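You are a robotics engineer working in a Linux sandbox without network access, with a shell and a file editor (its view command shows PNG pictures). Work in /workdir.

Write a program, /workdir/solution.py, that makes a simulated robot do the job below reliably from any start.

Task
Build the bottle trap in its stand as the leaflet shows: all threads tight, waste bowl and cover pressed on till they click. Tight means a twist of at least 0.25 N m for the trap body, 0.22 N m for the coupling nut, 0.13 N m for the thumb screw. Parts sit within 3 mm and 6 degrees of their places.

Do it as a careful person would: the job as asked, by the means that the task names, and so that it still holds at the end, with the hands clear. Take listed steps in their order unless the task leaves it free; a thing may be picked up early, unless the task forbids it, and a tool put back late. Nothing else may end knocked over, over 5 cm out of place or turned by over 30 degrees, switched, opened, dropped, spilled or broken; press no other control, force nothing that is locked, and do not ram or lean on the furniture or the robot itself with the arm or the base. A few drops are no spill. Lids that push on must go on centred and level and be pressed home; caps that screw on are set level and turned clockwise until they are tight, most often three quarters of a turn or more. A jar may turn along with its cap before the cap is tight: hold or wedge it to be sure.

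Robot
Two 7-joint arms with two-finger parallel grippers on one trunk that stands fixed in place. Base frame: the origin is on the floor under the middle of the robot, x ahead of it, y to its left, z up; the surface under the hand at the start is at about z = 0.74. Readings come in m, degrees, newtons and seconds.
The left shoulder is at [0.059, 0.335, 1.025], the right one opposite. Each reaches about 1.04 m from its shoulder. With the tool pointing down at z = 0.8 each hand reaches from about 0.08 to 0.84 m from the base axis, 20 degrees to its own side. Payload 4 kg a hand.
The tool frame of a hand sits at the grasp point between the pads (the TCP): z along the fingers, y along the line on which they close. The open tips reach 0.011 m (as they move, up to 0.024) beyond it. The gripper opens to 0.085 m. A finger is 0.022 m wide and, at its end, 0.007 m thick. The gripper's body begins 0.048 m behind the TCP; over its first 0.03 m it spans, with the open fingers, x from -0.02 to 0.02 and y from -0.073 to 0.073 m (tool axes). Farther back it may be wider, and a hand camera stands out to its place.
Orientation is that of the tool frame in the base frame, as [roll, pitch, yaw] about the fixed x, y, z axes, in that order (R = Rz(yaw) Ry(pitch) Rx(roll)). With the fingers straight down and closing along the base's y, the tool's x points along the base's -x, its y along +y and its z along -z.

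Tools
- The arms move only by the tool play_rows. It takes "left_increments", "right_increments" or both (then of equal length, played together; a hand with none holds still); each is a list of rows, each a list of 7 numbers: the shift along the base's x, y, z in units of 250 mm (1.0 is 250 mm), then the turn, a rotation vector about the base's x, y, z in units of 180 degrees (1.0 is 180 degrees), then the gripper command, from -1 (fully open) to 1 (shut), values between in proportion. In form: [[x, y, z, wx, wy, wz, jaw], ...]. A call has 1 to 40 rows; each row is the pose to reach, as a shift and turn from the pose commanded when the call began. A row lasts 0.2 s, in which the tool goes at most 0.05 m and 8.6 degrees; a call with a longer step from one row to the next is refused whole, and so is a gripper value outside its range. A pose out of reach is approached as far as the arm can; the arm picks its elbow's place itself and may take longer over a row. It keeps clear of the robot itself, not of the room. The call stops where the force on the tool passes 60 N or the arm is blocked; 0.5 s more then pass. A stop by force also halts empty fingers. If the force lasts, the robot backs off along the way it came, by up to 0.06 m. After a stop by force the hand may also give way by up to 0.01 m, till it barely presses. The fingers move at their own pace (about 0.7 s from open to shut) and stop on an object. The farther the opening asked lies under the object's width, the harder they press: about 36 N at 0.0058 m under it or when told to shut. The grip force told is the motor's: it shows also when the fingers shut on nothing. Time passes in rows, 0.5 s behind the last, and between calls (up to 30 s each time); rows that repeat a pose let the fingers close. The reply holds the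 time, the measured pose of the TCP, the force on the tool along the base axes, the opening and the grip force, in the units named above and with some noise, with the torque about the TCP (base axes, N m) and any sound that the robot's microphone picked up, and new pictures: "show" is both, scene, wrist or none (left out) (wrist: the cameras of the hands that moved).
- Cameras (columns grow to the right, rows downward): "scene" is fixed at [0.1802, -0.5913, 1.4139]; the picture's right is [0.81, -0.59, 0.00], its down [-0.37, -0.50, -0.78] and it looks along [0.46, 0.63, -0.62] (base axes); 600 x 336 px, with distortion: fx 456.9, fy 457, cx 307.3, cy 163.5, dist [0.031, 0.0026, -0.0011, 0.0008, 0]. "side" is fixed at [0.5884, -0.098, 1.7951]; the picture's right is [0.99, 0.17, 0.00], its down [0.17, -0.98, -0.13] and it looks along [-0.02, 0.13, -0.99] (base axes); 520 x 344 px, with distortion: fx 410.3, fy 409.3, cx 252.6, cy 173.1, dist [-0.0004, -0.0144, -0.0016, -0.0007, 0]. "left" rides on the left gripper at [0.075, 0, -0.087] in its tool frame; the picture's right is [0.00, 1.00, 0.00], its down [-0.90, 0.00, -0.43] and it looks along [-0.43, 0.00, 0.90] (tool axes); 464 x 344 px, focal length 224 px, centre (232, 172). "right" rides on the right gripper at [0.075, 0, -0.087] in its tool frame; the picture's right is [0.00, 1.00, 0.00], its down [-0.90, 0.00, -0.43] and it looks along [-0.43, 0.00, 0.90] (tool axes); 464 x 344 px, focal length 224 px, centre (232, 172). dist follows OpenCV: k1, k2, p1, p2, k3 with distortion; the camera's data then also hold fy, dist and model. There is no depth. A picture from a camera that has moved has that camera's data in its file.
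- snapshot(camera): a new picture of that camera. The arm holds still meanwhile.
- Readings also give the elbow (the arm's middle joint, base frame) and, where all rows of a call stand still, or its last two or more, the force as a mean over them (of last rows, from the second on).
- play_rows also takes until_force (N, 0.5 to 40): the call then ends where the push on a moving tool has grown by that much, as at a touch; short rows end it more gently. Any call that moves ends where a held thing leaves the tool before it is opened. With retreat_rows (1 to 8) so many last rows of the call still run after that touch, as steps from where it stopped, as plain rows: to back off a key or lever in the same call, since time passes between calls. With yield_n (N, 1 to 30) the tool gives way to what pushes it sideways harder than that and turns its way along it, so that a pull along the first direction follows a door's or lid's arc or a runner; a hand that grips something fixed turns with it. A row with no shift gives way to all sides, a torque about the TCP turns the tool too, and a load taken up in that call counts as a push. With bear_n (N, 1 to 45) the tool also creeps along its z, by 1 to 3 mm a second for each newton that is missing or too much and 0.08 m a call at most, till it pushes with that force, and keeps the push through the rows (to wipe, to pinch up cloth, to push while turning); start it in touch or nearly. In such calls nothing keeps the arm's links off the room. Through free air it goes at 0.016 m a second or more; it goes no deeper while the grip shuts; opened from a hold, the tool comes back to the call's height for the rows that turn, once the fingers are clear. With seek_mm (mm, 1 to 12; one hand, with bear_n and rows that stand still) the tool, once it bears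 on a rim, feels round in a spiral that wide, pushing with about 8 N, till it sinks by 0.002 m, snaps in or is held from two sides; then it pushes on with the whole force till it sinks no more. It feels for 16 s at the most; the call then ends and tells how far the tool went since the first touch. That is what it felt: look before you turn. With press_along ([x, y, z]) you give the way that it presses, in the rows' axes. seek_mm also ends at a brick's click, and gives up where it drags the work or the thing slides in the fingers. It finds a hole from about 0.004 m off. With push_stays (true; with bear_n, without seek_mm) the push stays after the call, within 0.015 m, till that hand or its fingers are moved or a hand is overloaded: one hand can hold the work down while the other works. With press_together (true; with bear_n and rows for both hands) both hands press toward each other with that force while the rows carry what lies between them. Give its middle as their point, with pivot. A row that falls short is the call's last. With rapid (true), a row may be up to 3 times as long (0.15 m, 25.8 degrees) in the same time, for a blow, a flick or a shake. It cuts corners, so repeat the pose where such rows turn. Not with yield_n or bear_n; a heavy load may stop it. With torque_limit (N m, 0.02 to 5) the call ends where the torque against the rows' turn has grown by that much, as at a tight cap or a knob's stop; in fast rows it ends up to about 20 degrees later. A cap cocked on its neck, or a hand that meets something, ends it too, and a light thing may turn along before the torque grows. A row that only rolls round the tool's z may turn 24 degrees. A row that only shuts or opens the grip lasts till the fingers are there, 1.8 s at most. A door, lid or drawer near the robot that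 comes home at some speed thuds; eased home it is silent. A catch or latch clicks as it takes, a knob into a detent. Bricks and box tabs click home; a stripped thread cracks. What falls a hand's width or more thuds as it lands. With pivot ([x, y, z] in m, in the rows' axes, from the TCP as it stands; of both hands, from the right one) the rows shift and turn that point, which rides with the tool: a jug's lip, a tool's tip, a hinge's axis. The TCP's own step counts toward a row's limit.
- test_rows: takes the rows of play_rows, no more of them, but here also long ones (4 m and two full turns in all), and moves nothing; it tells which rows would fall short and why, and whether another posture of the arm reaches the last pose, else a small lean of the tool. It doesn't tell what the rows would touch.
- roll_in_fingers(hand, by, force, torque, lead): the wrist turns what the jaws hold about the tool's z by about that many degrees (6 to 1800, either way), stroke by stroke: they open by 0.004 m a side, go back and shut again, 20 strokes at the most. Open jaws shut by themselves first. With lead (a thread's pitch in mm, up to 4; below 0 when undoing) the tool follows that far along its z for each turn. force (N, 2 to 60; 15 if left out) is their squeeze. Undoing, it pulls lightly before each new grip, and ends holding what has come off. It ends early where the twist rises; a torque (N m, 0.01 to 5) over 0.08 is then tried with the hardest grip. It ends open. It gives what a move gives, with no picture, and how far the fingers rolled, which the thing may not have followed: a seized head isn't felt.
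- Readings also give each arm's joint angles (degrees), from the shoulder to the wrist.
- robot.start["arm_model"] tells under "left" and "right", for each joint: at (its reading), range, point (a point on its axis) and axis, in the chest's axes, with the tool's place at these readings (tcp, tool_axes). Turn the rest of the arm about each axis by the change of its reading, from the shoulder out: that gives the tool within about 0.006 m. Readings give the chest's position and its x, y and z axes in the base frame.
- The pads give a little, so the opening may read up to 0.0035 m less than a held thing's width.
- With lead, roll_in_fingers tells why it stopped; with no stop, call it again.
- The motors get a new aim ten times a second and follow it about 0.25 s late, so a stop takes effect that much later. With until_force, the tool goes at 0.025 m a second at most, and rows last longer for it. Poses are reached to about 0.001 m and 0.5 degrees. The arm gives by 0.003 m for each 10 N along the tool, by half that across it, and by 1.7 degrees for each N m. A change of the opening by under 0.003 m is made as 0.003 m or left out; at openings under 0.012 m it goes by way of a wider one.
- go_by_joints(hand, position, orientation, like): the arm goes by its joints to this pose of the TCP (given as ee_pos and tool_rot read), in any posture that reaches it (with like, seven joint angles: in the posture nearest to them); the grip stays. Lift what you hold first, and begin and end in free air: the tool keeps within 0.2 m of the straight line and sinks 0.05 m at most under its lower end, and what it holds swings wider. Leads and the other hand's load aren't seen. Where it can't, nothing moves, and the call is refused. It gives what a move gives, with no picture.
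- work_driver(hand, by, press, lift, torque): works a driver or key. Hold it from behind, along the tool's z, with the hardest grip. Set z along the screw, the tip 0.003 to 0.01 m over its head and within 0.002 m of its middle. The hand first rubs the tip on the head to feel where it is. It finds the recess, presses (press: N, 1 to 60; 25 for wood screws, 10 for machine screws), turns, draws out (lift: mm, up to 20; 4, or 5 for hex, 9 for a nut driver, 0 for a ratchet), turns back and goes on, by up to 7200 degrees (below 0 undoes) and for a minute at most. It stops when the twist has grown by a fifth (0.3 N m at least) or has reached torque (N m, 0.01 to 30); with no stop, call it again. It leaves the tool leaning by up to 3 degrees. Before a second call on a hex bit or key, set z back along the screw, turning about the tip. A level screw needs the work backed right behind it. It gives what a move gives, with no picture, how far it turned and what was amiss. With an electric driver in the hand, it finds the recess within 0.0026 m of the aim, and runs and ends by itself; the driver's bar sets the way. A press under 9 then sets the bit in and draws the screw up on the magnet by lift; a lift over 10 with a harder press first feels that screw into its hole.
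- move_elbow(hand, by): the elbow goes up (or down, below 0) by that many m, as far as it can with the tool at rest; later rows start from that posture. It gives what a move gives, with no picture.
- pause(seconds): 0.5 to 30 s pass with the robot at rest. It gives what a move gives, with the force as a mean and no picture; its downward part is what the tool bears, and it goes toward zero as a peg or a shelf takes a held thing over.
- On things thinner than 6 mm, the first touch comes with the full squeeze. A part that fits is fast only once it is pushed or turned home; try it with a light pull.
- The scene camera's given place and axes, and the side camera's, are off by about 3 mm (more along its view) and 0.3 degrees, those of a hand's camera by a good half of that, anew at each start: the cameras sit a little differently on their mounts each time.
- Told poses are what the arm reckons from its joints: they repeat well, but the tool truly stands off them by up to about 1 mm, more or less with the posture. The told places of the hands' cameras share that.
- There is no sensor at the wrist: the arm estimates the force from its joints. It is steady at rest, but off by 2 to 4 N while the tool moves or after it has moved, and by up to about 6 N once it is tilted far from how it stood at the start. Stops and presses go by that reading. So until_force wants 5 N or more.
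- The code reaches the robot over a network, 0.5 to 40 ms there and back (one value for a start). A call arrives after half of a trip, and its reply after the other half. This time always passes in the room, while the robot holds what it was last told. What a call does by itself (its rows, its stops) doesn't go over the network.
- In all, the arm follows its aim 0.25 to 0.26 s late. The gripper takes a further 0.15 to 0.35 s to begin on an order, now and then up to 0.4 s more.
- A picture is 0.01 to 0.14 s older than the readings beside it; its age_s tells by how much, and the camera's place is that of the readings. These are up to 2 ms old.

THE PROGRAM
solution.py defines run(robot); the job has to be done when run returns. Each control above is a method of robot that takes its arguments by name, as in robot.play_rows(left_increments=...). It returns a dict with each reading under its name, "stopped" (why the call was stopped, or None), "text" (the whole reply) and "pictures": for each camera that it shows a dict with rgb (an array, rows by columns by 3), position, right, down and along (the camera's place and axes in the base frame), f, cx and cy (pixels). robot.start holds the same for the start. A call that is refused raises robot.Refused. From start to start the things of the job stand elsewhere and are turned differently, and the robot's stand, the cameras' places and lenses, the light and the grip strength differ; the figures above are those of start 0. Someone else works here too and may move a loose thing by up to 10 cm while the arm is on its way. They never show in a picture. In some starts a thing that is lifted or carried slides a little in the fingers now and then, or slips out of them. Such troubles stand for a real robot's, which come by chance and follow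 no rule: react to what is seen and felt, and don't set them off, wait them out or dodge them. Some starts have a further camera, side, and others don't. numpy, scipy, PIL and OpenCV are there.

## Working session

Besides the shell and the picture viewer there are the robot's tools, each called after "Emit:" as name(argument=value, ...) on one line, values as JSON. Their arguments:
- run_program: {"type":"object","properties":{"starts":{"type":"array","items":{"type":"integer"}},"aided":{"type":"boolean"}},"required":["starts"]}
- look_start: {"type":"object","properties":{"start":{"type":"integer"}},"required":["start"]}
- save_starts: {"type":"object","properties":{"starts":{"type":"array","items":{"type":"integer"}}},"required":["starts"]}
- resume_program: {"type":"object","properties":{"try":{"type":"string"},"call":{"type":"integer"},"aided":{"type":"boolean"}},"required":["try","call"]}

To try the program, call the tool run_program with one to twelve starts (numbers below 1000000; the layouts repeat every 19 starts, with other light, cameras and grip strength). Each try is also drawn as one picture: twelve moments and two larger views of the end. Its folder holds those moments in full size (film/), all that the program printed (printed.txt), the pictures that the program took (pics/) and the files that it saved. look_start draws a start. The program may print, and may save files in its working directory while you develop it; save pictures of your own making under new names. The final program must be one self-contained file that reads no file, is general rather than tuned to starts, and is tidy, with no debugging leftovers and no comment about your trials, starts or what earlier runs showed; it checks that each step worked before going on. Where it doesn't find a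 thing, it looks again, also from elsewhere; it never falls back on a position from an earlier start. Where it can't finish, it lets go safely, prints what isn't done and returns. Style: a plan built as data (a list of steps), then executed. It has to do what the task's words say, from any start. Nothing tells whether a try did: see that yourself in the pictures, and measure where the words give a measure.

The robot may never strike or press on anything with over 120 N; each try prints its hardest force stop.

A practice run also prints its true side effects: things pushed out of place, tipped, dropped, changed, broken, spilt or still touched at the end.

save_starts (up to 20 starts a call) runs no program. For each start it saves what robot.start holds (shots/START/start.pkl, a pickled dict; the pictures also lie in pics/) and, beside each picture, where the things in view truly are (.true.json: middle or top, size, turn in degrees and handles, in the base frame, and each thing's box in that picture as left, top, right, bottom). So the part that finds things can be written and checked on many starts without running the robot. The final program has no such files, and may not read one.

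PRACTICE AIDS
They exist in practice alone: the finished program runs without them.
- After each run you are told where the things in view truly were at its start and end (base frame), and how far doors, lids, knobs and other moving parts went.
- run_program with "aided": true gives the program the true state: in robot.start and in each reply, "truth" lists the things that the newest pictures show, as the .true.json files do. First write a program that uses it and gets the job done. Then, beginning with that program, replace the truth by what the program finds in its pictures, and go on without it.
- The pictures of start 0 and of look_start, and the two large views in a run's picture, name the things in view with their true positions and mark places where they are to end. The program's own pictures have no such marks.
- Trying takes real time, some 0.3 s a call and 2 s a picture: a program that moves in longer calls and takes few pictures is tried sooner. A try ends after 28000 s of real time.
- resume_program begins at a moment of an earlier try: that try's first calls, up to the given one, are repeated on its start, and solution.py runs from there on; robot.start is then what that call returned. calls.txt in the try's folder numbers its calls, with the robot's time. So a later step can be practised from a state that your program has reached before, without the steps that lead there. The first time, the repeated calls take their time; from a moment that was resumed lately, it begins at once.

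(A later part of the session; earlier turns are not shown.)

Emit:
run_program(starts=[158,159,160,161,162,163,164,165,166,171])

```text
start 158: the program ran to its end; ended at 1788 s after 1312 calls; force stops 0; side effects: none; picture: runs/073_start158/film.png
truly, at the start (base frame, m): trap cup middle [0.47, 0.108, 0.785], turned -178.0 degrees; hair sieve middle [0.485, 0.178, 0.78], turned -89.0 degrees; cup seal middle [0.641, 0.181, 0.765], turned -90.0 degrees; dip pipe middle [0.551, 0.271, 0.819], turned -90.0 degrees; pipe washer middle [0.461, 0.271, 0.766], turned -90.0 degrees; slip ring middle [0.461, 0.356, 0.765], turned -90.0 degrees; waste gasket middle [0.551, -0.079, 0.765], turned -90.0 degrees; fibre washer middle [0.641, -0.079, 0.765], turned -90.0 degrees; waste strainer middle [0.453, -0.262, 0.765], turned 142.0 degrees; trap body middle [0.678, 0.332, 0.78], turned -40.0 degrees; coupling nut middle [0.545, 0.341, 0.77], turned -105.0 degrees; waste bowl middle [0.461, -0.079, 0.78], turned -90.0 degrees; thumb screw middle [0.483, -0.022, 0.765], turned 23.0 degrees; waste cover middle [0.652, -0.206, 0.765], turned -125.0 degrees; trap stand middle [0.586, 0.051, 0.773], turned -90.0 degrees; trap parts board middle [0.546, 0.051, 0.759], turned -90.0 degrees
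truly, at the end (base frame, m): trap cup middle [0.587, 0.05, 0.805], turned 148.0 degrees; hair sieve middle [0.586, 0.05, 0.819], turned -159.0 degrees; cup seal middle [0.586, 0.05, 0.818], turned -123.0 degrees; dip pipe middle [0.587, 0.05, 0.888], turned -174.0 degrees; pipe washer middle [0.588, 0.05, 0.903], turned -145.0 degrees; slip ring middle [0.588, 0.049, 0.909], turned -128.0 degrees; waste gasket middle [0.587, 0.05, 0.976], turned -113.0 degrees; fibre washer middle [0.587, 0.05, 0.981], turned -91.0 degrees; waste strainer middle [0.587, 0.05, 0.976], turned -162.0 degrees; trap body middle [0.586, 0.03, 0.859], turned -92.0 degrees; coupling nut middle [0.587, 0.05, 0.901], turned 168.0 degrees; waste bowl middle [0.587, 0.05, 0.958], turned -137.0 degrees; thumb screw middle [0.587, 0.05, 0.979], turned 105.0 degrees; waste cover middle [0.587, 0.05, 0.999], turned -49.0 degrees; brown mailer left front ear middle [0.419, -0.511, 0.741], turned to -0.0 degrees (shut 90.0, open 0.0); cup divider middle [0.593, 0.684, 0.806], turned -90.0 degrees
truly, parts that move: brown mailer left front ear turns from 90 (shut) to 0 (open) degrees: -0 at the start, -0 to -0 on the way, -0 at the end; brown mailer left wall top turns from 90 (shut) to 0 (open) degrees: 0 at the start, 0 to 0 on the way, 0 at the end; brown mailer front wall turns from 90 (shut) to 0 (open) degrees: 0 at the start, 0 to 0 on the way, 0 at the end; brown mailer left inner wall turns from 90 (shut) to 0 (open) degrees: 0 at the start, 0 to 0 on the way, 0 at the end; brown mailer left outer wall turns from 90 (shut) to 0 (open) degrees: -0 at the start, -0 to -0 on the way, -0 at the end
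The bottle trap is built.

start 159: the program ran to its end; ended at 1607 s after 1204 calls; force stops 0; side effects: none; picture: runs/073_start159/film.png
truly, at the start (base frame, m): trap cup middle [0.461, 0.131, 0.785], turned -90.0 degrees; hair sieve middle [0.46, 0.032, 0.78], turned -23.0 degrees; cup seal middle [0.641, 0.131, 0.765], turned -90.0 degrees; dip pipe middle [0.551, 0.221, 0.819], turned -90.0 degrees; pipe washer middle [0.461, 0.221, 0.766], turned -90.0 degrees; slip ring middle [0.461, 0.306, 0.765], turned -90.0 degrees; waste gasket middle [0.551, -0.129, 0.765], turned -90.0 degrees; fibre washer middle [0.641, -0.129, 0.765], turned -90.0 degrees; waste strainer middle [0.478, -0.285, 0.765], turned -161.0 degrees; trap body middle [0.641, 0.241, 0.794], turned 90.0 degrees; coupling nut middle [0.544, 0.335, 0.77], turned 14.0 degrees; waste bowl middle [0.461, -0.129, 0.78], turned -90.0 degrees; thumb screw middle [0.492, -0.203, 0.765], turned -143.0 degrees; waste cover middle [0.59, -0.21, 0.765], turned 71.0 degrees; trap stand middle [0.586, 0.001, 0.773], turned -90.0 degrees; trap parts board middle [0.546, 0.001, 0.759], turned -90.0 degrees
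truly, at the end (base frame, m): trap cup middle [0.587, 0.002, 0.805], turned -151.0 degrees; hair sieve middle [0.588, 0.001, 0.819], turned -84.0 degrees; cup seal middle [0.587, 0.002, 0.818], turned -103.0 degrees; dip pipe middle [0.587, 0.002, 0.888], turned -173.0 degrees; pipe washer middle [0.587, 0.001, 0.903], turned -134.0 degrees; slip ring middle [0.587, 0.001, 0.909], turned 118.0 degrees; waste gasket middle [0.587, 0.002, 0.976], turned -93.0 degrees; fibre washer middle [0.587, 0.002, 0.981], turned -93.0 degrees; waste strainer middle [0.586, 0.002, 0.976], turned -121.0 degrees; trap body middle [0.589, -0.018, 0.859], turned -83.0 degrees; coupling nut middle [0.587, 0.002, 0.901], turned -82.0 degrees; waste bowl middle [0.587, 0.002, 0.958], turned -29.0 degrees; thumb screw middle [0.587, 0.002, 0.979], turned 126.0 degrees; waste cover middle [0.587, 0.002, 0.999], turned 147.0 degrees; brown mailer left front ear middle [0.419, -0.561, 0.741], turned to -0.0 degrees (shut 90.0, open 0.0); brown mailer left outer wall middle [0.508, -0.552, 0.741], turned to -0.0 degrees (shut 90.0, open 0.0)
truly, parts that move: brown mailer left inner wall turns from 90 (shut) to 0 (open) degrees: 0 at the start, 0 to 0 on the way, 0 at the end; brown mailer left wall top turns from 90 (shut) to 0 (open) degrees: 0 at the start, 0 to 0 on the way, 0 at the end; brown mailer left front ear turns from 90 (shut) to 0 (open) degrees: -0 at the start, -0 to -0 on the way, -0 at the end; brown mailer left outer wall turns from 90 (shut) to 0 (open) degrees: -0 at the start, -0 to -0 on the way, -0 at the end
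The bottle trap is built.

start 160: the program ran to its end; ended at 2045 s after 1447 calls; force stops 0; side effects: none; picture: runs/073_start160/film.png
truly, at the start (base frame, m): trap cup middle [0.557, -0.099, 0.785], turned -154.0 degrees; hair sieve middle [0.666, 0.048, 0.78], turned 123.0 degrees; cup seal middle [0.741, 0.031, 0.765], turned -90.0 degrees; dip pipe middle [0.621, 0.14, 0.819], turned -90.0 degrees; pipe washer middle [0.561, 0.121, 0.766], turned -90.0 degrees; slip ring middle [0.561, 0.206, 0.765], turned -90.0 degrees; waste gasket middle [0.651, -0.229, 0.765], turned -90.0 degrees; fibre washer middle [0.741, -0.229, 0.765], turned -90.0 degrees; waste strainer middle [0.599, -0.383, 0.765], turned -127.0 degrees; trap body middle [0.734, 0.189, 0.781], turned -107.0 degrees; coupling nut middle [0.651, 0.206, 0.77], turned -90.0 degrees; waste bowl middle [0.561, -0.229, 0.78], turned -90.0 degrees; thumb screw middle [0.704, -0.317, 0.765], turned 70.0 degrees; waste cover middle [0.778, -0.372, 0.765], turned -140.0 degrees; trap parts board middle [0.646, -0.099, 0.759], turned -90.0 degrees; trap stand middle [0.686, -0.099, 0.773], turned -90.0 degrees
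truly, at the end (base frame, m): trap cup middle [0.688, -0.099, 0.805], turned -92.0 degrees; hair sieve middle [0.689, -0.099, 0.819], turned -163.0 degrees; cup seal middle [0.687, -0.099, 0.818], turned -108.0 degrees; dip pipe middle [0.688, -0.099, 0.888], turned -54.0 degrees; pipe washer middle [0.688, -0.098, 0.903], turned -74.0 degrees; slip ring middle [0.688, -0.098, 0.909], turned -65.0 degrees; waste gasket middle [0.687, -0.099, 0.976], turned -110.0 degrees; fibre washer middle [0.687, -0.099, 0.981], turned -110.0 degrees; waste strainer middle [0.688, -0.099, 0.976], turned -72.0 degrees; trap body middle [0.687, -0.119, 0.859], turned -93.0 degrees; coupling nut middle [0.688, -0.099, 0.901], turned -76.0 degrees; waste bowl middle [0.688, -0.099, 0.958], turned 66.0 degrees; thumb screw middle [0.688, -0.099, 0.979], turned 87.0 degrees; waste cover middle [0.688, -0.099, 0.999], turned -66.0 degrees; brown mailer left front ear middle [0.52, -0.661, 0.741], turned to -0.0 degrees (shut 90.0, open 0.0); cup divider middle [0.693, 0.534, 0.806], turned -90.0 degrees
truly, parts that move: brown mailer left inner wall turns from 90 (shut) to 0 (open) degrees: 0 at the start, 0 to 0 on the way, 0 at the end; brown mailer left front ear turns from 90 (shut) to 0 (open) degrees: -0 at the start, -0 to -0 on the way, -0 at the end; brown mailer left outer wall turns from 90 (shut) to 0 (open) degrees: -0 at the start, -0 to -0 on the way, -0 at the end
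The bottle trap is built.

start 161: the program ran to its end; ended at 1675 s after 1232 calls; force stops 0; side effects: none; picture: runs/073_start161/film.png
truly, at the start (base frame, m): trap cup middle [0.461, 0.131, 0.785], turned -90.0 degrees; hair sieve middle [0.454, 0.034, 0.78], turned -23.0 degrees; cup seal middle [0.641, 0.131, 0.765], turned -90.0 degrees; dip pipe middle [0.63, 0.334, 0.819], turned 134.0 degrees; pipe washer middle [0.461, 0.221, 0.766], turned -90.0 degrees; slip ring middle [0.461, 0.306, 0.765], turned -90.0 degrees; waste gasket middle [0.551, -0.129, 0.765], turned -90.0 degrees; fibre washer middle [0.641, -0.129, 0.765], turned -90.0 degrees; waste strainer middle [0.477, -0.217, 0.765], turned 134.0 degrees; trap body middle [0.641, 0.241, 0.794], turned 90.0 degrees; coupling nut middle [0.551, 0.306, 0.77], turned -90.0 degrees; waste bowl middle [0.459, -0.087, 0.78], turned -21.0 degrees; thumb screw middle [0.586, -0.302, 0.765], turned -118.0 degrees; waste cover middle [0.652, -0.279, 0.765], turned 11.0 degrees; trap stand middle [0.586, 0.001, 0.773], turned -90.0 degrees; trap parts board middle [0.546, 0.001, 0.759], turned -90.0 degrees
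truly, at the end (base frame, m): trap cup middle [0.587, 0.001, 0.805], turned -152.0 degrees; hair sieve middle [0.586, 0.0, 0.819], turned -77.0 degrees; cup seal middle [0.586, 0.0, 0.818], turned -107.0 degrees; dip pipe middle [0.586, 0.001, 0.888], turned 39.0 degrees; pipe washer middle [0.587, 0.002, 0.903], turned -141.0 degrees; slip ring middle [0.586, 0.001, 0.909], turned 116.0 degrees; waste gasket middle [0.586, 0.001, 0.976], turned -97.0 degrees; fibre washer middle [0.586, 0.001, 0.981], turned -96.0 degrees; waste strainer middle [0.586, 0.001, 0.976], turned -175.0 degrees; trap body middle [0.587, -0.019, 0.859], turned -90.0 degrees; coupling nut middle [0.587, 0.001, 0.901], turned 166.0 degrees; waste bowl middle [0.587, 0.001, 0.958], turned 37.0 degrees; thumb screw middle [0.587, 0.001, 0.979], turned 71.0 degrees; waste cover middle [0.587, 0.001, 0.999], turned 101.0 degrees; cup divider middle [0.593, 0.634, 0.806], turned -90.0 degrees; brown mailer left front ear middle [0.419, -0.561, 0.741], turned to -0.0 degrees (shut 90.0, open 0.0)
truly, parts that move: brown mailer left inner wall turns from 90 (shut) to 0 (open) degrees: 0 at the start, 0 to 0 on the way, 0 at the end; brown mailer left wall top turns from 90 (shut) to 0 (open) degrees: 0 at the start, 0 to 0 on the way, 0 at the end; brown mailer left front ear turns from 90 (shut) to 0 (open) degrees: -0 at the start, -0 to -0 on the way, -0 at the end; brown mailer left outer wall turns from 90 (shut) to 0 (open) degrees: -0 at the start, -0 to -0 on the way, -0 at the end
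The bottle trap is built.

start 162: the program ran to its end; ended at 1842 s after 1330 calls; force stops 0; side effects: none; picture: runs/073_start162/film.png
truly, at the start (base frame, m): trap cup middle [0.517, 0.127, 0.785], turned -2.0 degrees; hair sieve middle [0.601, 0.181, 0.78], turned -90.0 degrees; cup seal middle [0.691, 0.181, 0.765], turned -90.0 degrees; dip pipe middle [0.601, 0.271, 0.819], turned -90.0 degrees; pipe washer middle [0.511, 0.271, 0.766], turned -90.0 degrees; slip ring middle [0.511, 0.356, 0.765], turned -90.0 degrees; waste gasket middle [0.601, -0.079, 0.765], turned -90.0 degrees; fibre washer middle [0.691, -0.079, 0.765], turned -90.0 degrees; waste strainer middle [0.505, -0.223, 0.765], turned 92.0 degrees; trap body middle [0.715, 0.309, 0.781], turned 63.0 degrees; coupling nut middle [0.577, 0.384, 0.77], turned 5.0 degrees; waste bowl middle [0.511, -0.079, 0.78], turned -90.0 degrees; thumb screw middle [0.606, -0.271, 0.765], turned 38.0 degrees; waste cover middle [0.723, -0.255, 0.765], turned 38.0 degrees; trap stand middle [0.636, 0.051, 0.773], turned -90.0 degrees; trap parts board middle [0.596, 0.051, 0.759], turned -90.0 degrees
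truly, at the end (base frame, m): trap cup middle [0.637, 0.05, 0.805], turned -92.0 degrees; hair sieve middle [0.637, 0.049, 0.819], turned -139.0 degrees; cup seal middle [0.636, 0.05, 0.818], turned -109.0 degrees; dip pipe middle [0.638, 0.051, 0.888], turned -179.0 degrees; pipe washer middle [0.638, 0.05, 0.903], turned -135.0 degrees; slip ring middle [0.637, 0.05, 0.909], turned 116.0 degrees; waste gasket middle [0.637, 0.051, 0.976], turned -108.0 degrees; fibre washer middle [0.637, 0.051, 0.981], turned -108.0 degrees; waste strainer middle [0.637, 0.051, 0.976], turned 30.0 degrees; trap body middle [0.637, 0.03, 0.859], turned -89.0 degrees; coupling nut middle [0.637, 0.05, 0.901], turned -128.0 degrees; waste bowl middle [0.638, 0.051, 0.958], turned -135.0 degrees; thumb screw middle [0.638, 0.051, 0.979], turned 108.0 degrees; waste cover middle [0.638, 0.051, 0.999], turned 98.0 degrees; brown mailer left front ear middle [0.47, -0.511, 0.741], turned to -0.0 degrees (shut 90.0, open 0.0); brown mailer front wall middle [0.469, -0.627, 0.741], turned to 0.0 degrees (shut 90.0, open 0.0)
truly, parts that move: brown mailer left front ear turns from 90 (shut) to 0 (open) degrees: -0 at the start, -0 to -0 on the way, -0 at the end; brown mailer left wall top turns from 90 (shut) to 0 (open) degrees: 0 at the start, 0 to 0 on the way, 0 at the end; brown mailer front wall turns from 90 (shut) to 0 (open) degrees: 0 at the start, 0 to 0 on the way, 0 at the end; brown mailer left inner wall turns from 90 (shut) to 0 (open) degrees: 0 at the start, 0 to 0 on the way, 0 at the end; brown mailer left outer wall turns from 90 (shut) to 0 (open) degrees: -0 at the start, -0 to -0 on the way, -0 at the end
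The bottle trap is built.

start 163: the program ran to its end; ended at 1090 s after 481 calls; force stops 0; side effects: none; picture: runs/073_start163/film.png
truly, at the start (base frame, m): trap cup middle [0.511, 0.081, 0.785], turned -90.0 degrees; hair sieve middle [0.513, -0.009, 0.78], turned 91.0 degrees; cup seal middle [0.691, 0.081, 0.765], turned -90.0 degrees; dip pipe middle [0.719, 0.259, 0.819], turned -106.0 degrees; pipe washer middle [0.511, 0.171, 0.766], turned -90.0 degrees; slip ring middle [0.511, 0.256, 0.765], turned -90.0 degrees; waste gasket middle [0.601, -0.179, 0.765], turned -90.0 degrees; fibre washer middle [0.691, -0.179, 0.765], turned -90.0 degrees; waste strainer middle [0.514, -0.335, 0.765], turned -65.0 degrees; trap body middle [0.695, 0.187, 0.781], turned 175.0 degrees; coupling nut middle [0.587, 0.249, 0.77], turned -57.0 degrees; waste bowl middle [0.696, -0.363, 0.78], turned -54.0 degrees; thumb screw middle [0.637, -0.235, 0.765], turned 30.0 degrees; waste cover middle [0.691, -0.269, 0.765], turned -90.0 degrees; trap stand middle [0.636, -0.049, 0.773], turned -90.0 degrees; trap parts board middle [0.596, -0.049, 0.759], turned -90.0 degrees
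truly, at the end (base frame, m): trap cup middle [0.636, -0.048, 0.805], turned -90.0 degrees; hair sieve middle [0.636, -0.048, 0.819], turned 153.0 degrees; cup seal middle [0.635, -0.048, 0.818], turned -121.0 degrees; dip pipe middle [0.719, 0.259, 0.819], turned -106.0 degrees; pipe washer middle [0.511, 0.171, 0.766], turned -90.0 degrees; slip ring middle [0.511, 0.256, 0.765], turned -90.0 degrees; waste gasket middle [0.601, -0.179, 0.765], turned -90.0 degrees; fibre washer middle [0.691, -0.179, 0.765], turned -90.0 degrees; waste strainer middle [0.514, -0.335, 0.765], turned -65.0 degrees; trap body middle [0.512, 0.092, 0.793], turned 165.0 degrees; coupling nut middle [0.587, 0.249, 0.77], turned -57.0 degrees; waste bowl middle [0.696, -0.363, 0.78], turned -54.0 degrees; thumb screw middle [0.639, -0.238, 0.765], turned -49.0 degrees; waste cover middle [0.691, -0.269, 0.765], turned -90.0 degrees; cup divider middle [0.643, 0.584, 0.806], turned -90.0 degrees; brown mailer left front ear middle [0.47, -0.611, 0.741], turned to -0.0 degrees (shut 90.0, open 0.0)
truly, parts that move: brown mailer left inner wall turns from 90 (shut) to 0 (open) degrees: 0 at the start, 0 to 0 on the way, 0 at the end; brown mailer left front ear turns from 90 (shut) to 0 (open) degrees: -0 at the start, -0 to -0 on the way, -0 at the end
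Stopped: not to be seen: trap body. Not done: place the trap body, screw the trap body, place the dip pipe, place the pipe washer, place the slip ring, place the coupling nut, screw the coupling nut, place the waste bowl, press the waste bowl, place the waste gasket, place the fibre washer, place the waste strainer, place the thumb screw, wring the thumb screw, place the waste cover, press the waste cover

start 164: the program ran to its end; ended at 1659 s after 1231 calls; force stops 0; side effects: none; picture: runs/073_start164/film.png
truly, at the start (base frame, m): trap cup middle [0.462, 0.019, 0.785], turned -7.0 degrees; hair sieve middle [0.544, 0.178, 0.78], turned 141.0 degrees; cup seal middle [0.641, 0.131, 0.765], turned -90.0 degrees; dip pipe middle [0.546, 0.275, 0.819], turned 95.0 degrees; pipe washer middle [0.461, 0.221, 0.766], turned -90.0 degrees; slip ring middle [0.461, 0.306, 0.765], turned -90.0 degrees; waste gasket middle [0.551, -0.129, 0.765], turned -90.0 degrees; fibre washer middle [0.641, -0.129, 0.765], turned -90.0 degrees; waste strainer middle [0.459, -0.14, 0.765], turned -69.0 degrees; trap body middle [0.641, 0.241, 0.794], turned 90.0 degrees; coupling nut middle [0.577, 0.351, 0.77], turned 151.0 degrees; waste bowl middle [0.555, -0.309, 0.78], turned -48.0 degrees; thumb screw middle [0.461, -0.277, 0.765], turned -174.0 degrees; waste cover middle [0.676, -0.279, 0.765], turned -78.0 degrees; fudge box middle [0.596, -0.412, 0.749], turned -3.0 degrees; trap stand middle [0.586, 0.001, 0.773], turned -90.0 degrees
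truly, at the end (base frame, m): trap cup middle [0.588, 0.0, 0.805], turned -32.0 degrees; hair sieve middle [0.588, 0.0, 0.819], turned 90.0 degrees; cup seal middle [0.588, 0.0, 0.818], turned -104.0 degrees; dip pipe middle [0.588, 0.0, 0.888], turned 3.0 degrees; pipe washer middle [0.588, 0.0, 0.903], turned -144.0 degrees; slip ring middle [0.589, 0.0, 0.909], turned -125.0 degrees; waste gasket middle [0.588, 0.0, 0.976], turned 12.0 degrees; fibre washer middle [0.588, 0.0, 0.981], turned -100.0 degrees; waste strainer middle [0.588, 0.0, 0.976], turned -37.0 degrees; trap body middle [0.588, -0.02, 0.859], turned -89.0 degrees; coupling nut middle [0.588, 0.0, 0.901], turned 51.0 degrees; waste bowl middle [0.588, 0.0, 0.958], turned 42.0 degrees; waste cover middle [0.588, 0.0, 0.999], turned 12.0 degrees; cup divider middle [0.593, 0.634, 0.806], turned -90.0 degrees; brown mailer left front ear middle [0.419, -0.561, 0.741], turned to -0.0 degrees (shut 90.0, open 0.0); brown mailer left outer wall middle [0.508, -0.552, 0.741], turned to -0.0 degrees (shut 90.0, open 0.0)
truly, parts that move: brown mailer left inner wall turns from 90 (shut) to 0 (open) degrees: 0 at the start, 0 to 0 on the way, 0 at the end; brown mailer left wall top turns from 90 (shut) to 0 (open) degrees: 0 at the start, 0 to 0 on the way, 0 at the end; brown mailer left front ear turns from 90 (shut) to 0 (open) degrees: -0 at the start, -0 to -0 on the way, -0 at the end; brown mailer left outer wall turns from 90 (shut) to 0 (open) degrees: -0 at the start, -0 to -0 on the way, -0 at the end
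The bottle trap is built.

start 165: the program ran to its end; ended at 1801 s after 1307 calls; force stops 0; side effects: none; picture: runs/073_start165/film.png
truly, at the start (base frame, m): trap cup middle [0.535, 0.136, 0.785], turned -71.0 degrees; hair sieve middle [0.479, -0.103, 0.78], turned 95.0 degrees; cup seal middle [0.641, 0.131, 0.765], turned -90.0 degrees; dip pipe middle [0.539, 0.261, 0.819], turned -54.0 degrees; pipe washer middle [0.461, 0.221, 0.766], turned -90.0 degrees; slip ring middle [0.461, 0.306, 0.765], turned -90.0 degrees; waste gasket middle [0.551, -0.129, 0.765], turned -90.0 degrees; fibre washer middle [0.641, -0.129, 0.765], turned -90.0 degrees; waste strainer middle [0.461, -0.219, 0.765], turned -90.0 degrees; trap body middle [0.648, 0.245, 0.781], turned -43.0 degrees; coupling nut middle [0.459, 0.01, 0.77], turned -56.0 degrees; waste bowl middle [0.488, -0.313, 0.78], turned 171.0 degrees; thumb screw middle [0.632, -0.282, 0.765], turned -109.0 degrees; waste cover middle [0.641, -0.219, 0.765], turned -90.0 degrees; trap stand middle [0.586, 0.001, 0.773], turned -90.0 degrees; fudge box middle [0.596, -0.412, 0.749], turned -3.0 degrees
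truly, at the end (base frame, m): trap cup middle [0.588, 0.001, 0.805], turned -151.0 degrees; hair sieve middle [0.588, 0.002, 0.819], turned 164.0 degrees; cup seal middle [0.588, 0.001, 0.818], turned -103.0 degrees; dip pipe middle [0.588, 0.001, 0.888], turned -130.0 degrees; pipe washer middle [0.588, 0.001, 0.903], turned -175.0 degrees; slip ring middle [0.589, 0.001, 0.909], turned -123.0 degrees; waste gasket middle [0.588, 0.001, 0.976], turned -96.0 degrees; fibre washer middle [0.588, 0.001, 0.981], turned -95.0 degrees; waste strainer middle [0.588, 0.001, 0.976], turned -35.0 degrees; trap body middle [0.588, -0.019, 0.859], turned -90.0 degrees; coupling nut middle [0.588, 0.001, 0.901], turned -113.0 degrees; waste bowl middle [0.588, 0.001, 0.958], turned -97.0 degrees; thumb screw middle [0.588, 0.001, 0.979], turned 133.0 degrees; waste cover middle [0.588, 0.001, 0.999], turned -15.0 degrees; cup divider middle [0.593, 0.634, 0.806], turned -90.0 degrees; brown mailer left front ear middle [0.419, -0.561, 0.741], turned to -0.0 degrees (shut 90.0, open 0.0)
truly, parts that move: brown mailer left inner wall turns from 90 (shut) to 0 (open) degrees: 0 at the start, 0 to 0 on the way, 0 at the end; brown mailer left wall top turns from 90 (shut) to 0 (open) degrees: 0 at the start, 0 to 0 on the way, 0 at the end; brown mailer left front ear turns from 90 (shut) to 0 (open) degrees: -0 at the start, -0 to -0 on the way, -0 at the end; brown mailer left outer wall turns from 90 (shut) to 0 (open) degrees: -0 at the start, -0 to -0 on the way, -0 at the end
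The bottle trap is built.

start 166: the program ran to its end; ended at 1817 s after 1299 calls; force stops 0; side effects: none; picture: runs/073_start166/film.png
truly, at the start (base frame, m): trap cup middle [0.454, 0.097, 0.785], turned -19.0 degrees; hair sieve middle [0.551, 0.131, 0.78], turned -90.0 degrees; cup seal middle [0.641, 0.131, 0.765], turned -90.0 degrees; dip pipe middle [0.619, 0.227, 0.819], turned 167.0 degrees; pipe washer middle [0.461, 0.221, 0.766], turned -90.0 degrees; slip ring middle [0.461, 0.306, 0.765], turned -90.0 degrees; waste gasket middle [0.551, -0.129, 0.765], turned -90.0 degrees; fibre washer middle [0.641, -0.129, 0.765], turned -90.0 degrees; waste strainer middle [0.675, -0.225, 0.765], turned -99.0 degrees; trap body middle [0.682, 0.349, 0.777], turned 21.0 degrees; coupling nut middle [0.557, 0.347, 0.77], turned 91.0 degrees; waste bowl middle [0.461, -0.129, 0.78], turned -90.0 degrees; thumb screw middle [0.491, -0.285, 0.765], turned -33.0 degrees; waste cover middle [0.559, -0.315, 0.765], turned 27.0 degrees; trap stand middle [0.586, 0.001, 0.773], turned -90.0 degrees; trap parts board middle [0.546, 0.001, 0.759], turned -90.0 degrees
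truly, at the end (base frame, m): trap cup middle [0.587, 0.001, 0.805], turned -152.0 degrees; hair sieve middle [0.588, 0.001, 0.819], turned -154.0 degrees; cup seal middle [0.587, 0.001, 0.818], turned -125.0 degrees; dip pipe middle [0.588, 0.0, 0.888], turned 78.0 degrees; pipe washer middle [0.588, 0.0, 0.903], turned -147.0 degrees; slip ring middle [0.588, 0.0, 0.909], turned -124.0 degrees; waste gasket middle [0.587, 0.001, 0.976], turned -106.0 degrees; fibre washer middle [0.587, 0.001, 0.981], turned -83.0 degrees; waste strainer middle [0.587, 0.0, 0.976], turned -20.0 degrees; trap body middle [0.587, -0.019, 0.859], turned -91.0 degrees; coupling nut middle [0.587, 0.001, 0.901], turned -17.0 degrees; waste bowl middle [0.588, 0.0, 0.958], turned -30.0 degrees; thumb screw middle [0.588, 0.0, 0.979], turned 62.0 degrees; waste cover middle [0.588, 0.0, 0.999], turned 116.0 degrees; cup divider middle [0.593, 0.634, 0.806], turned -90.0 degrees; brown mailer left front ear middle [0.419, -0.561, 0.741], turned to -0.0 degrees (shut 90.0, open 0.0)
truly, parts that move: brown mailer left inner wall turns from 90 (shut) to 0 (open) degrees: 0 at the start, 0 to 0 on the way, 0 at the end; brown mailer left wall top turns from 90 (shut) to 0 (open) degrees: 0 at the start, 0 to 0 on the way, 0 at the end; brown mailer left front ear turns from 90 (shut) to 0 (open) degrees: -0 at the start, -0 to -0 on the way, -0 at the end; brown mailer left outer wall turns from 90 (shut) to 0 (open) degrees: -0 at the start, -0 to -0 on the way, -0 at the end
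The bottle trap is built.

start 171: the program ran to its end; ended at 2022 s after 1467 calls; force stops 0; side effects: none; picture: runs/073_start171/film.png
truly, at the start (base frame, m): trap cup middle [0.511, 0.181, 0.785], turned -90.0 degrees; hair sieve middle [0.601, 0.181, 0.78], turned -90.0 degrees; cup seal middle [0.691, 0.181, 0.765], turned -90.0 degrees; dip pipe middle [0.513, 0.086, 0.819], turned -21.0 degrees; pipe washer middle [0.511, 0.271, 0.766], turned -90.0 degrees; slip ring middle [0.511, 0.356, 0.765], turned -90.0 degrees; waste gasket middle [0.601, -0.079, 0.765], turned -90.0 degrees; fibre washer middle [0.691, -0.079, 0.765], turned -90.0 degrees; waste strainer middle [0.553, -0.219, 0.765], turned 159.0 degrees; trap body middle [0.691, 0.291, 0.794], turned 90.0 degrees; coupling nut middle [0.576, 0.321, 0.77], turned 169.0 degrees; waste bowl middle [0.511, -0.079, 0.78], turned -90.0 degrees; thumb screw middle [0.705, -0.267, 0.765], turned -179.0 degrees; waste cover middle [0.638, -0.216, 0.765], turned 0.0 degrees; trap stand middle [0.636, 0.051, 0.773], turned -90.0 degrees; trap parts board middle [0.596, 0.051, 0.759], turned -90.0 degrees
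truly, at the end (base frame, m): trap cup middle [0.636, 0.052, 0.805], turned -151.0 degrees; hair sieve middle [0.637, 0.052, 0.819], turned -169.0 degrees; cup seal middle [0.636, 0.051, 0.818], turned -86.0 degrees; dip pipe middle [0.637, 0.051, 0.888], turned -86.0 degrees; pipe washer middle [0.637, 0.051, 0.903], turned -129.0 degrees; waste gasket middle [0.636, 0.051, 0.976], turned -100.0 degrees; fibre washer middle [0.636, 0.051, 0.981], turned 12.0 degrees; waste strainer middle [0.636, 0.051, 0.976], turned -145.0 degrees; trap body middle [0.636, 0.031, 0.859], turned -91.0 degrees; coupling nut middle [0.637, 0.052, 0.901], turned 75.0 degrees; waste bowl middle [0.637, 0.051, 0.958], turned -134.0 degrees; thumb screw middle [0.637, 0.051, 0.979], turned 96.0 degrees; waste cover middle [0.637, 0.051, 0.999], turned 59.0 degrees; brown mailer left front ear middle [0.47, -0.511, 0.741], turned to -0.0 degrees (shut 90.0, open 0.0); brown mailer front wall middle [0.469, -0.627, 0.741], turned to 0.0 degrees (shut 90.0, open 0.0); brown mailer left outer wall middle [0.559, -0.502, 0.741], turned to -0.0 degrees (shut 90.0, open 0.0)
truly, parts that move: brown mailer left front ear turns from 90 (shut) to 0 (open) degrees: -0 at the start, -0 to -0 on the way, -0 at the end; brown mailer left wall top turns from 90 (shut) to 0 (open) degrees: 0 at the start, 0 to 0 on the way, 0 at the end; brown mailer front wall turns from 90 (shut) to 0 (open) degrees: 0 at the start, 0 to 0 on the way, 0 at the end; brown mailer left inner wall turns from 90 (shut) to 0 (open) degrees: 0 at the start, 0 to 0 on the way, 0 at the end; brown mailer left outer wall turns from 90 (shut) to 0 (open) degrees: -0 at the start, -0 to -0 on the way, -0 at the end
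The bottle trap is built.
```

```bash
cd /workdir; ls; ls runs | tail -15; cat runs/073_start163/printed.txt; tail -30 runs/073_start163/calls.txt; wc -l src/*.py; cat mk3.sh mkfinal.sh
```

```text
__pycache__
cand.py
cs.py
cut.sh
dev.py
devlib.py
dimfit.py
e1.py
ed1.py
ed2.py
ed3.py
ed4.py
edit.py
ex.sh
falls.py
final_v1.py
final_v2.py
final_v3.py
geo.py
gv.py
held.py
lg.sh
lib.py
log.py
log.txt
lowtest.py
mc.py
mc1.txt
mc2.py
mc2.txt
mcd.py
mk.sh
mk2.sh
mk3.sh
mk4.sh
mkfinal.sh
mont.py
o0.txt
o1.txt
old
par.sh
pics
q.py
q2.py
q3.py
q4.py
q5.py
runs
s1.py
shots
show.py
sm.sh
solution.py
src
src_bak1
src_bak10
src_bak11
src_bak12
src_bak2
src_bak3
src_bak4
src_bak5
src_bak6
src_bak7
src_bak8
src_bak9
start0
t11.py
t12.py
tab.py
u1.py
u11.py
u12.py
u13.py
u14.py
u15.py
u16.py
u2.py
u3.py
u4.py
u5.py
u6.py
u8.py
u9.py
v
vis0.py
w1.py
w2.py
w3.py
w4.py
y0.py
y1.py
y2.py
y3.py
y4.py
y5.py
y6.py
072_start153
072_start154
072_start155
072_start156
072_start157
073_start158
073_start159
073_start160
073_start161
073_start162
073_start163
073_start164
073_start165
073_start166
073_start171
Stopped: not to be seen: trap body. Not done: place the trap body, screw the trap body, place the dip pipe, place the pipe washer, place the slip ring, place the coupling nut, screw the coupling nut, place the waste bowl, press the waste bowl, place the waste gasket, place the fibre washer, place the waste strainer, place the thumb screw, wring the thumb screw, place the waste cover, press the waste cover
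452 989.2 s pause
453 989.2 s snapshot
454 992.3 s play_rows
455 993.3 s pause
456 993.3 s snapshot
457 996.2 s play_rows
458 997.2 s pause
459 997.2 s snapshot
460 1000.4 s play_rows
461 1001.8 s move_elbow
462 1002.8 s pause
463 1002.8 s snapshot
464 1035.4 s play_rows
465 1037.9 s play_rows
466 1039.0 s move_elbow
467 1040.1 s pause
468 1040.1 s snapshot
469 1043.2 s play_rows
470 1044.2 s pause
471 1044.2 s snapshot
472 1047.4 s play_rows
473 1048.4 s pause
474 1048.4 s snapshot
475 1051.5 s play_rows
476 1053.5 s move_elbow
477 1054.5 s pause
478 1054.5 s snapshot
479 1085.6 s pause
480 1086.6 s pause
481 1089.9 s play_rows
   236 src/a_geom.py
    94 src/b_parts.py
    76 src/c_hand.py
   263 src/d_vision.py
   319 src/e_scene.py
   211 src/f_arm.py
   530 src/g_job.py
   414 src/h_build.py
    70 src/i_plan.py
  2213 total
#!/bin/bash
(for f in src/*.py; do cat $f; echo; echo; done; cat log.py "$@") > solution.py
#!/bin/bash
python - <<'P'
import glob
open('solution.py','w').write('\n\n\n'.join(open(f).read().strip('\n') for f in sorted(glob.glob('src/*.py')))+'\n')
P
```

```bash
cd /workdir; ls runs/073_start163 runs/073_start163/film; ls runs/073_start163/pics | wc -l; ls runs/073_start163/pics | tail -40
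```

```text
runs/073_start163:
calls.txt
film
film.png
pics
printed.txt
solution.py

runs/073_start163/film:
00_0s.png
01_36s.png
02_65s.png
03_137s.png
04_177s.png
05_219s.png
06_275s.png
07_348s.png
08_481s.png
09_702s.png
10_893s.png
11_1090s.png
186
452_left.json
452_left.png
455_left.json
455_left.png
460_left.json
460_left.png
464_left.json
464_left.png
467_left.json
467_left.png
470_left.json
470_left.png
475_left.json
475_left.png
479_left.json
479_left.png
483_right.json
483_right.png
487_right.json
487_right.png
490_right.json
490_right.png
494_right.json
494_right.png
498_left.json
498_left.png
502_left.json
502_left.png
505_left.json
505_left.png
509_left.json
509_left.png
514_right.json
514_right.png
517_right.json
517_right.png
521_right.json
521_right.png
525_right.json
525_right.png
```

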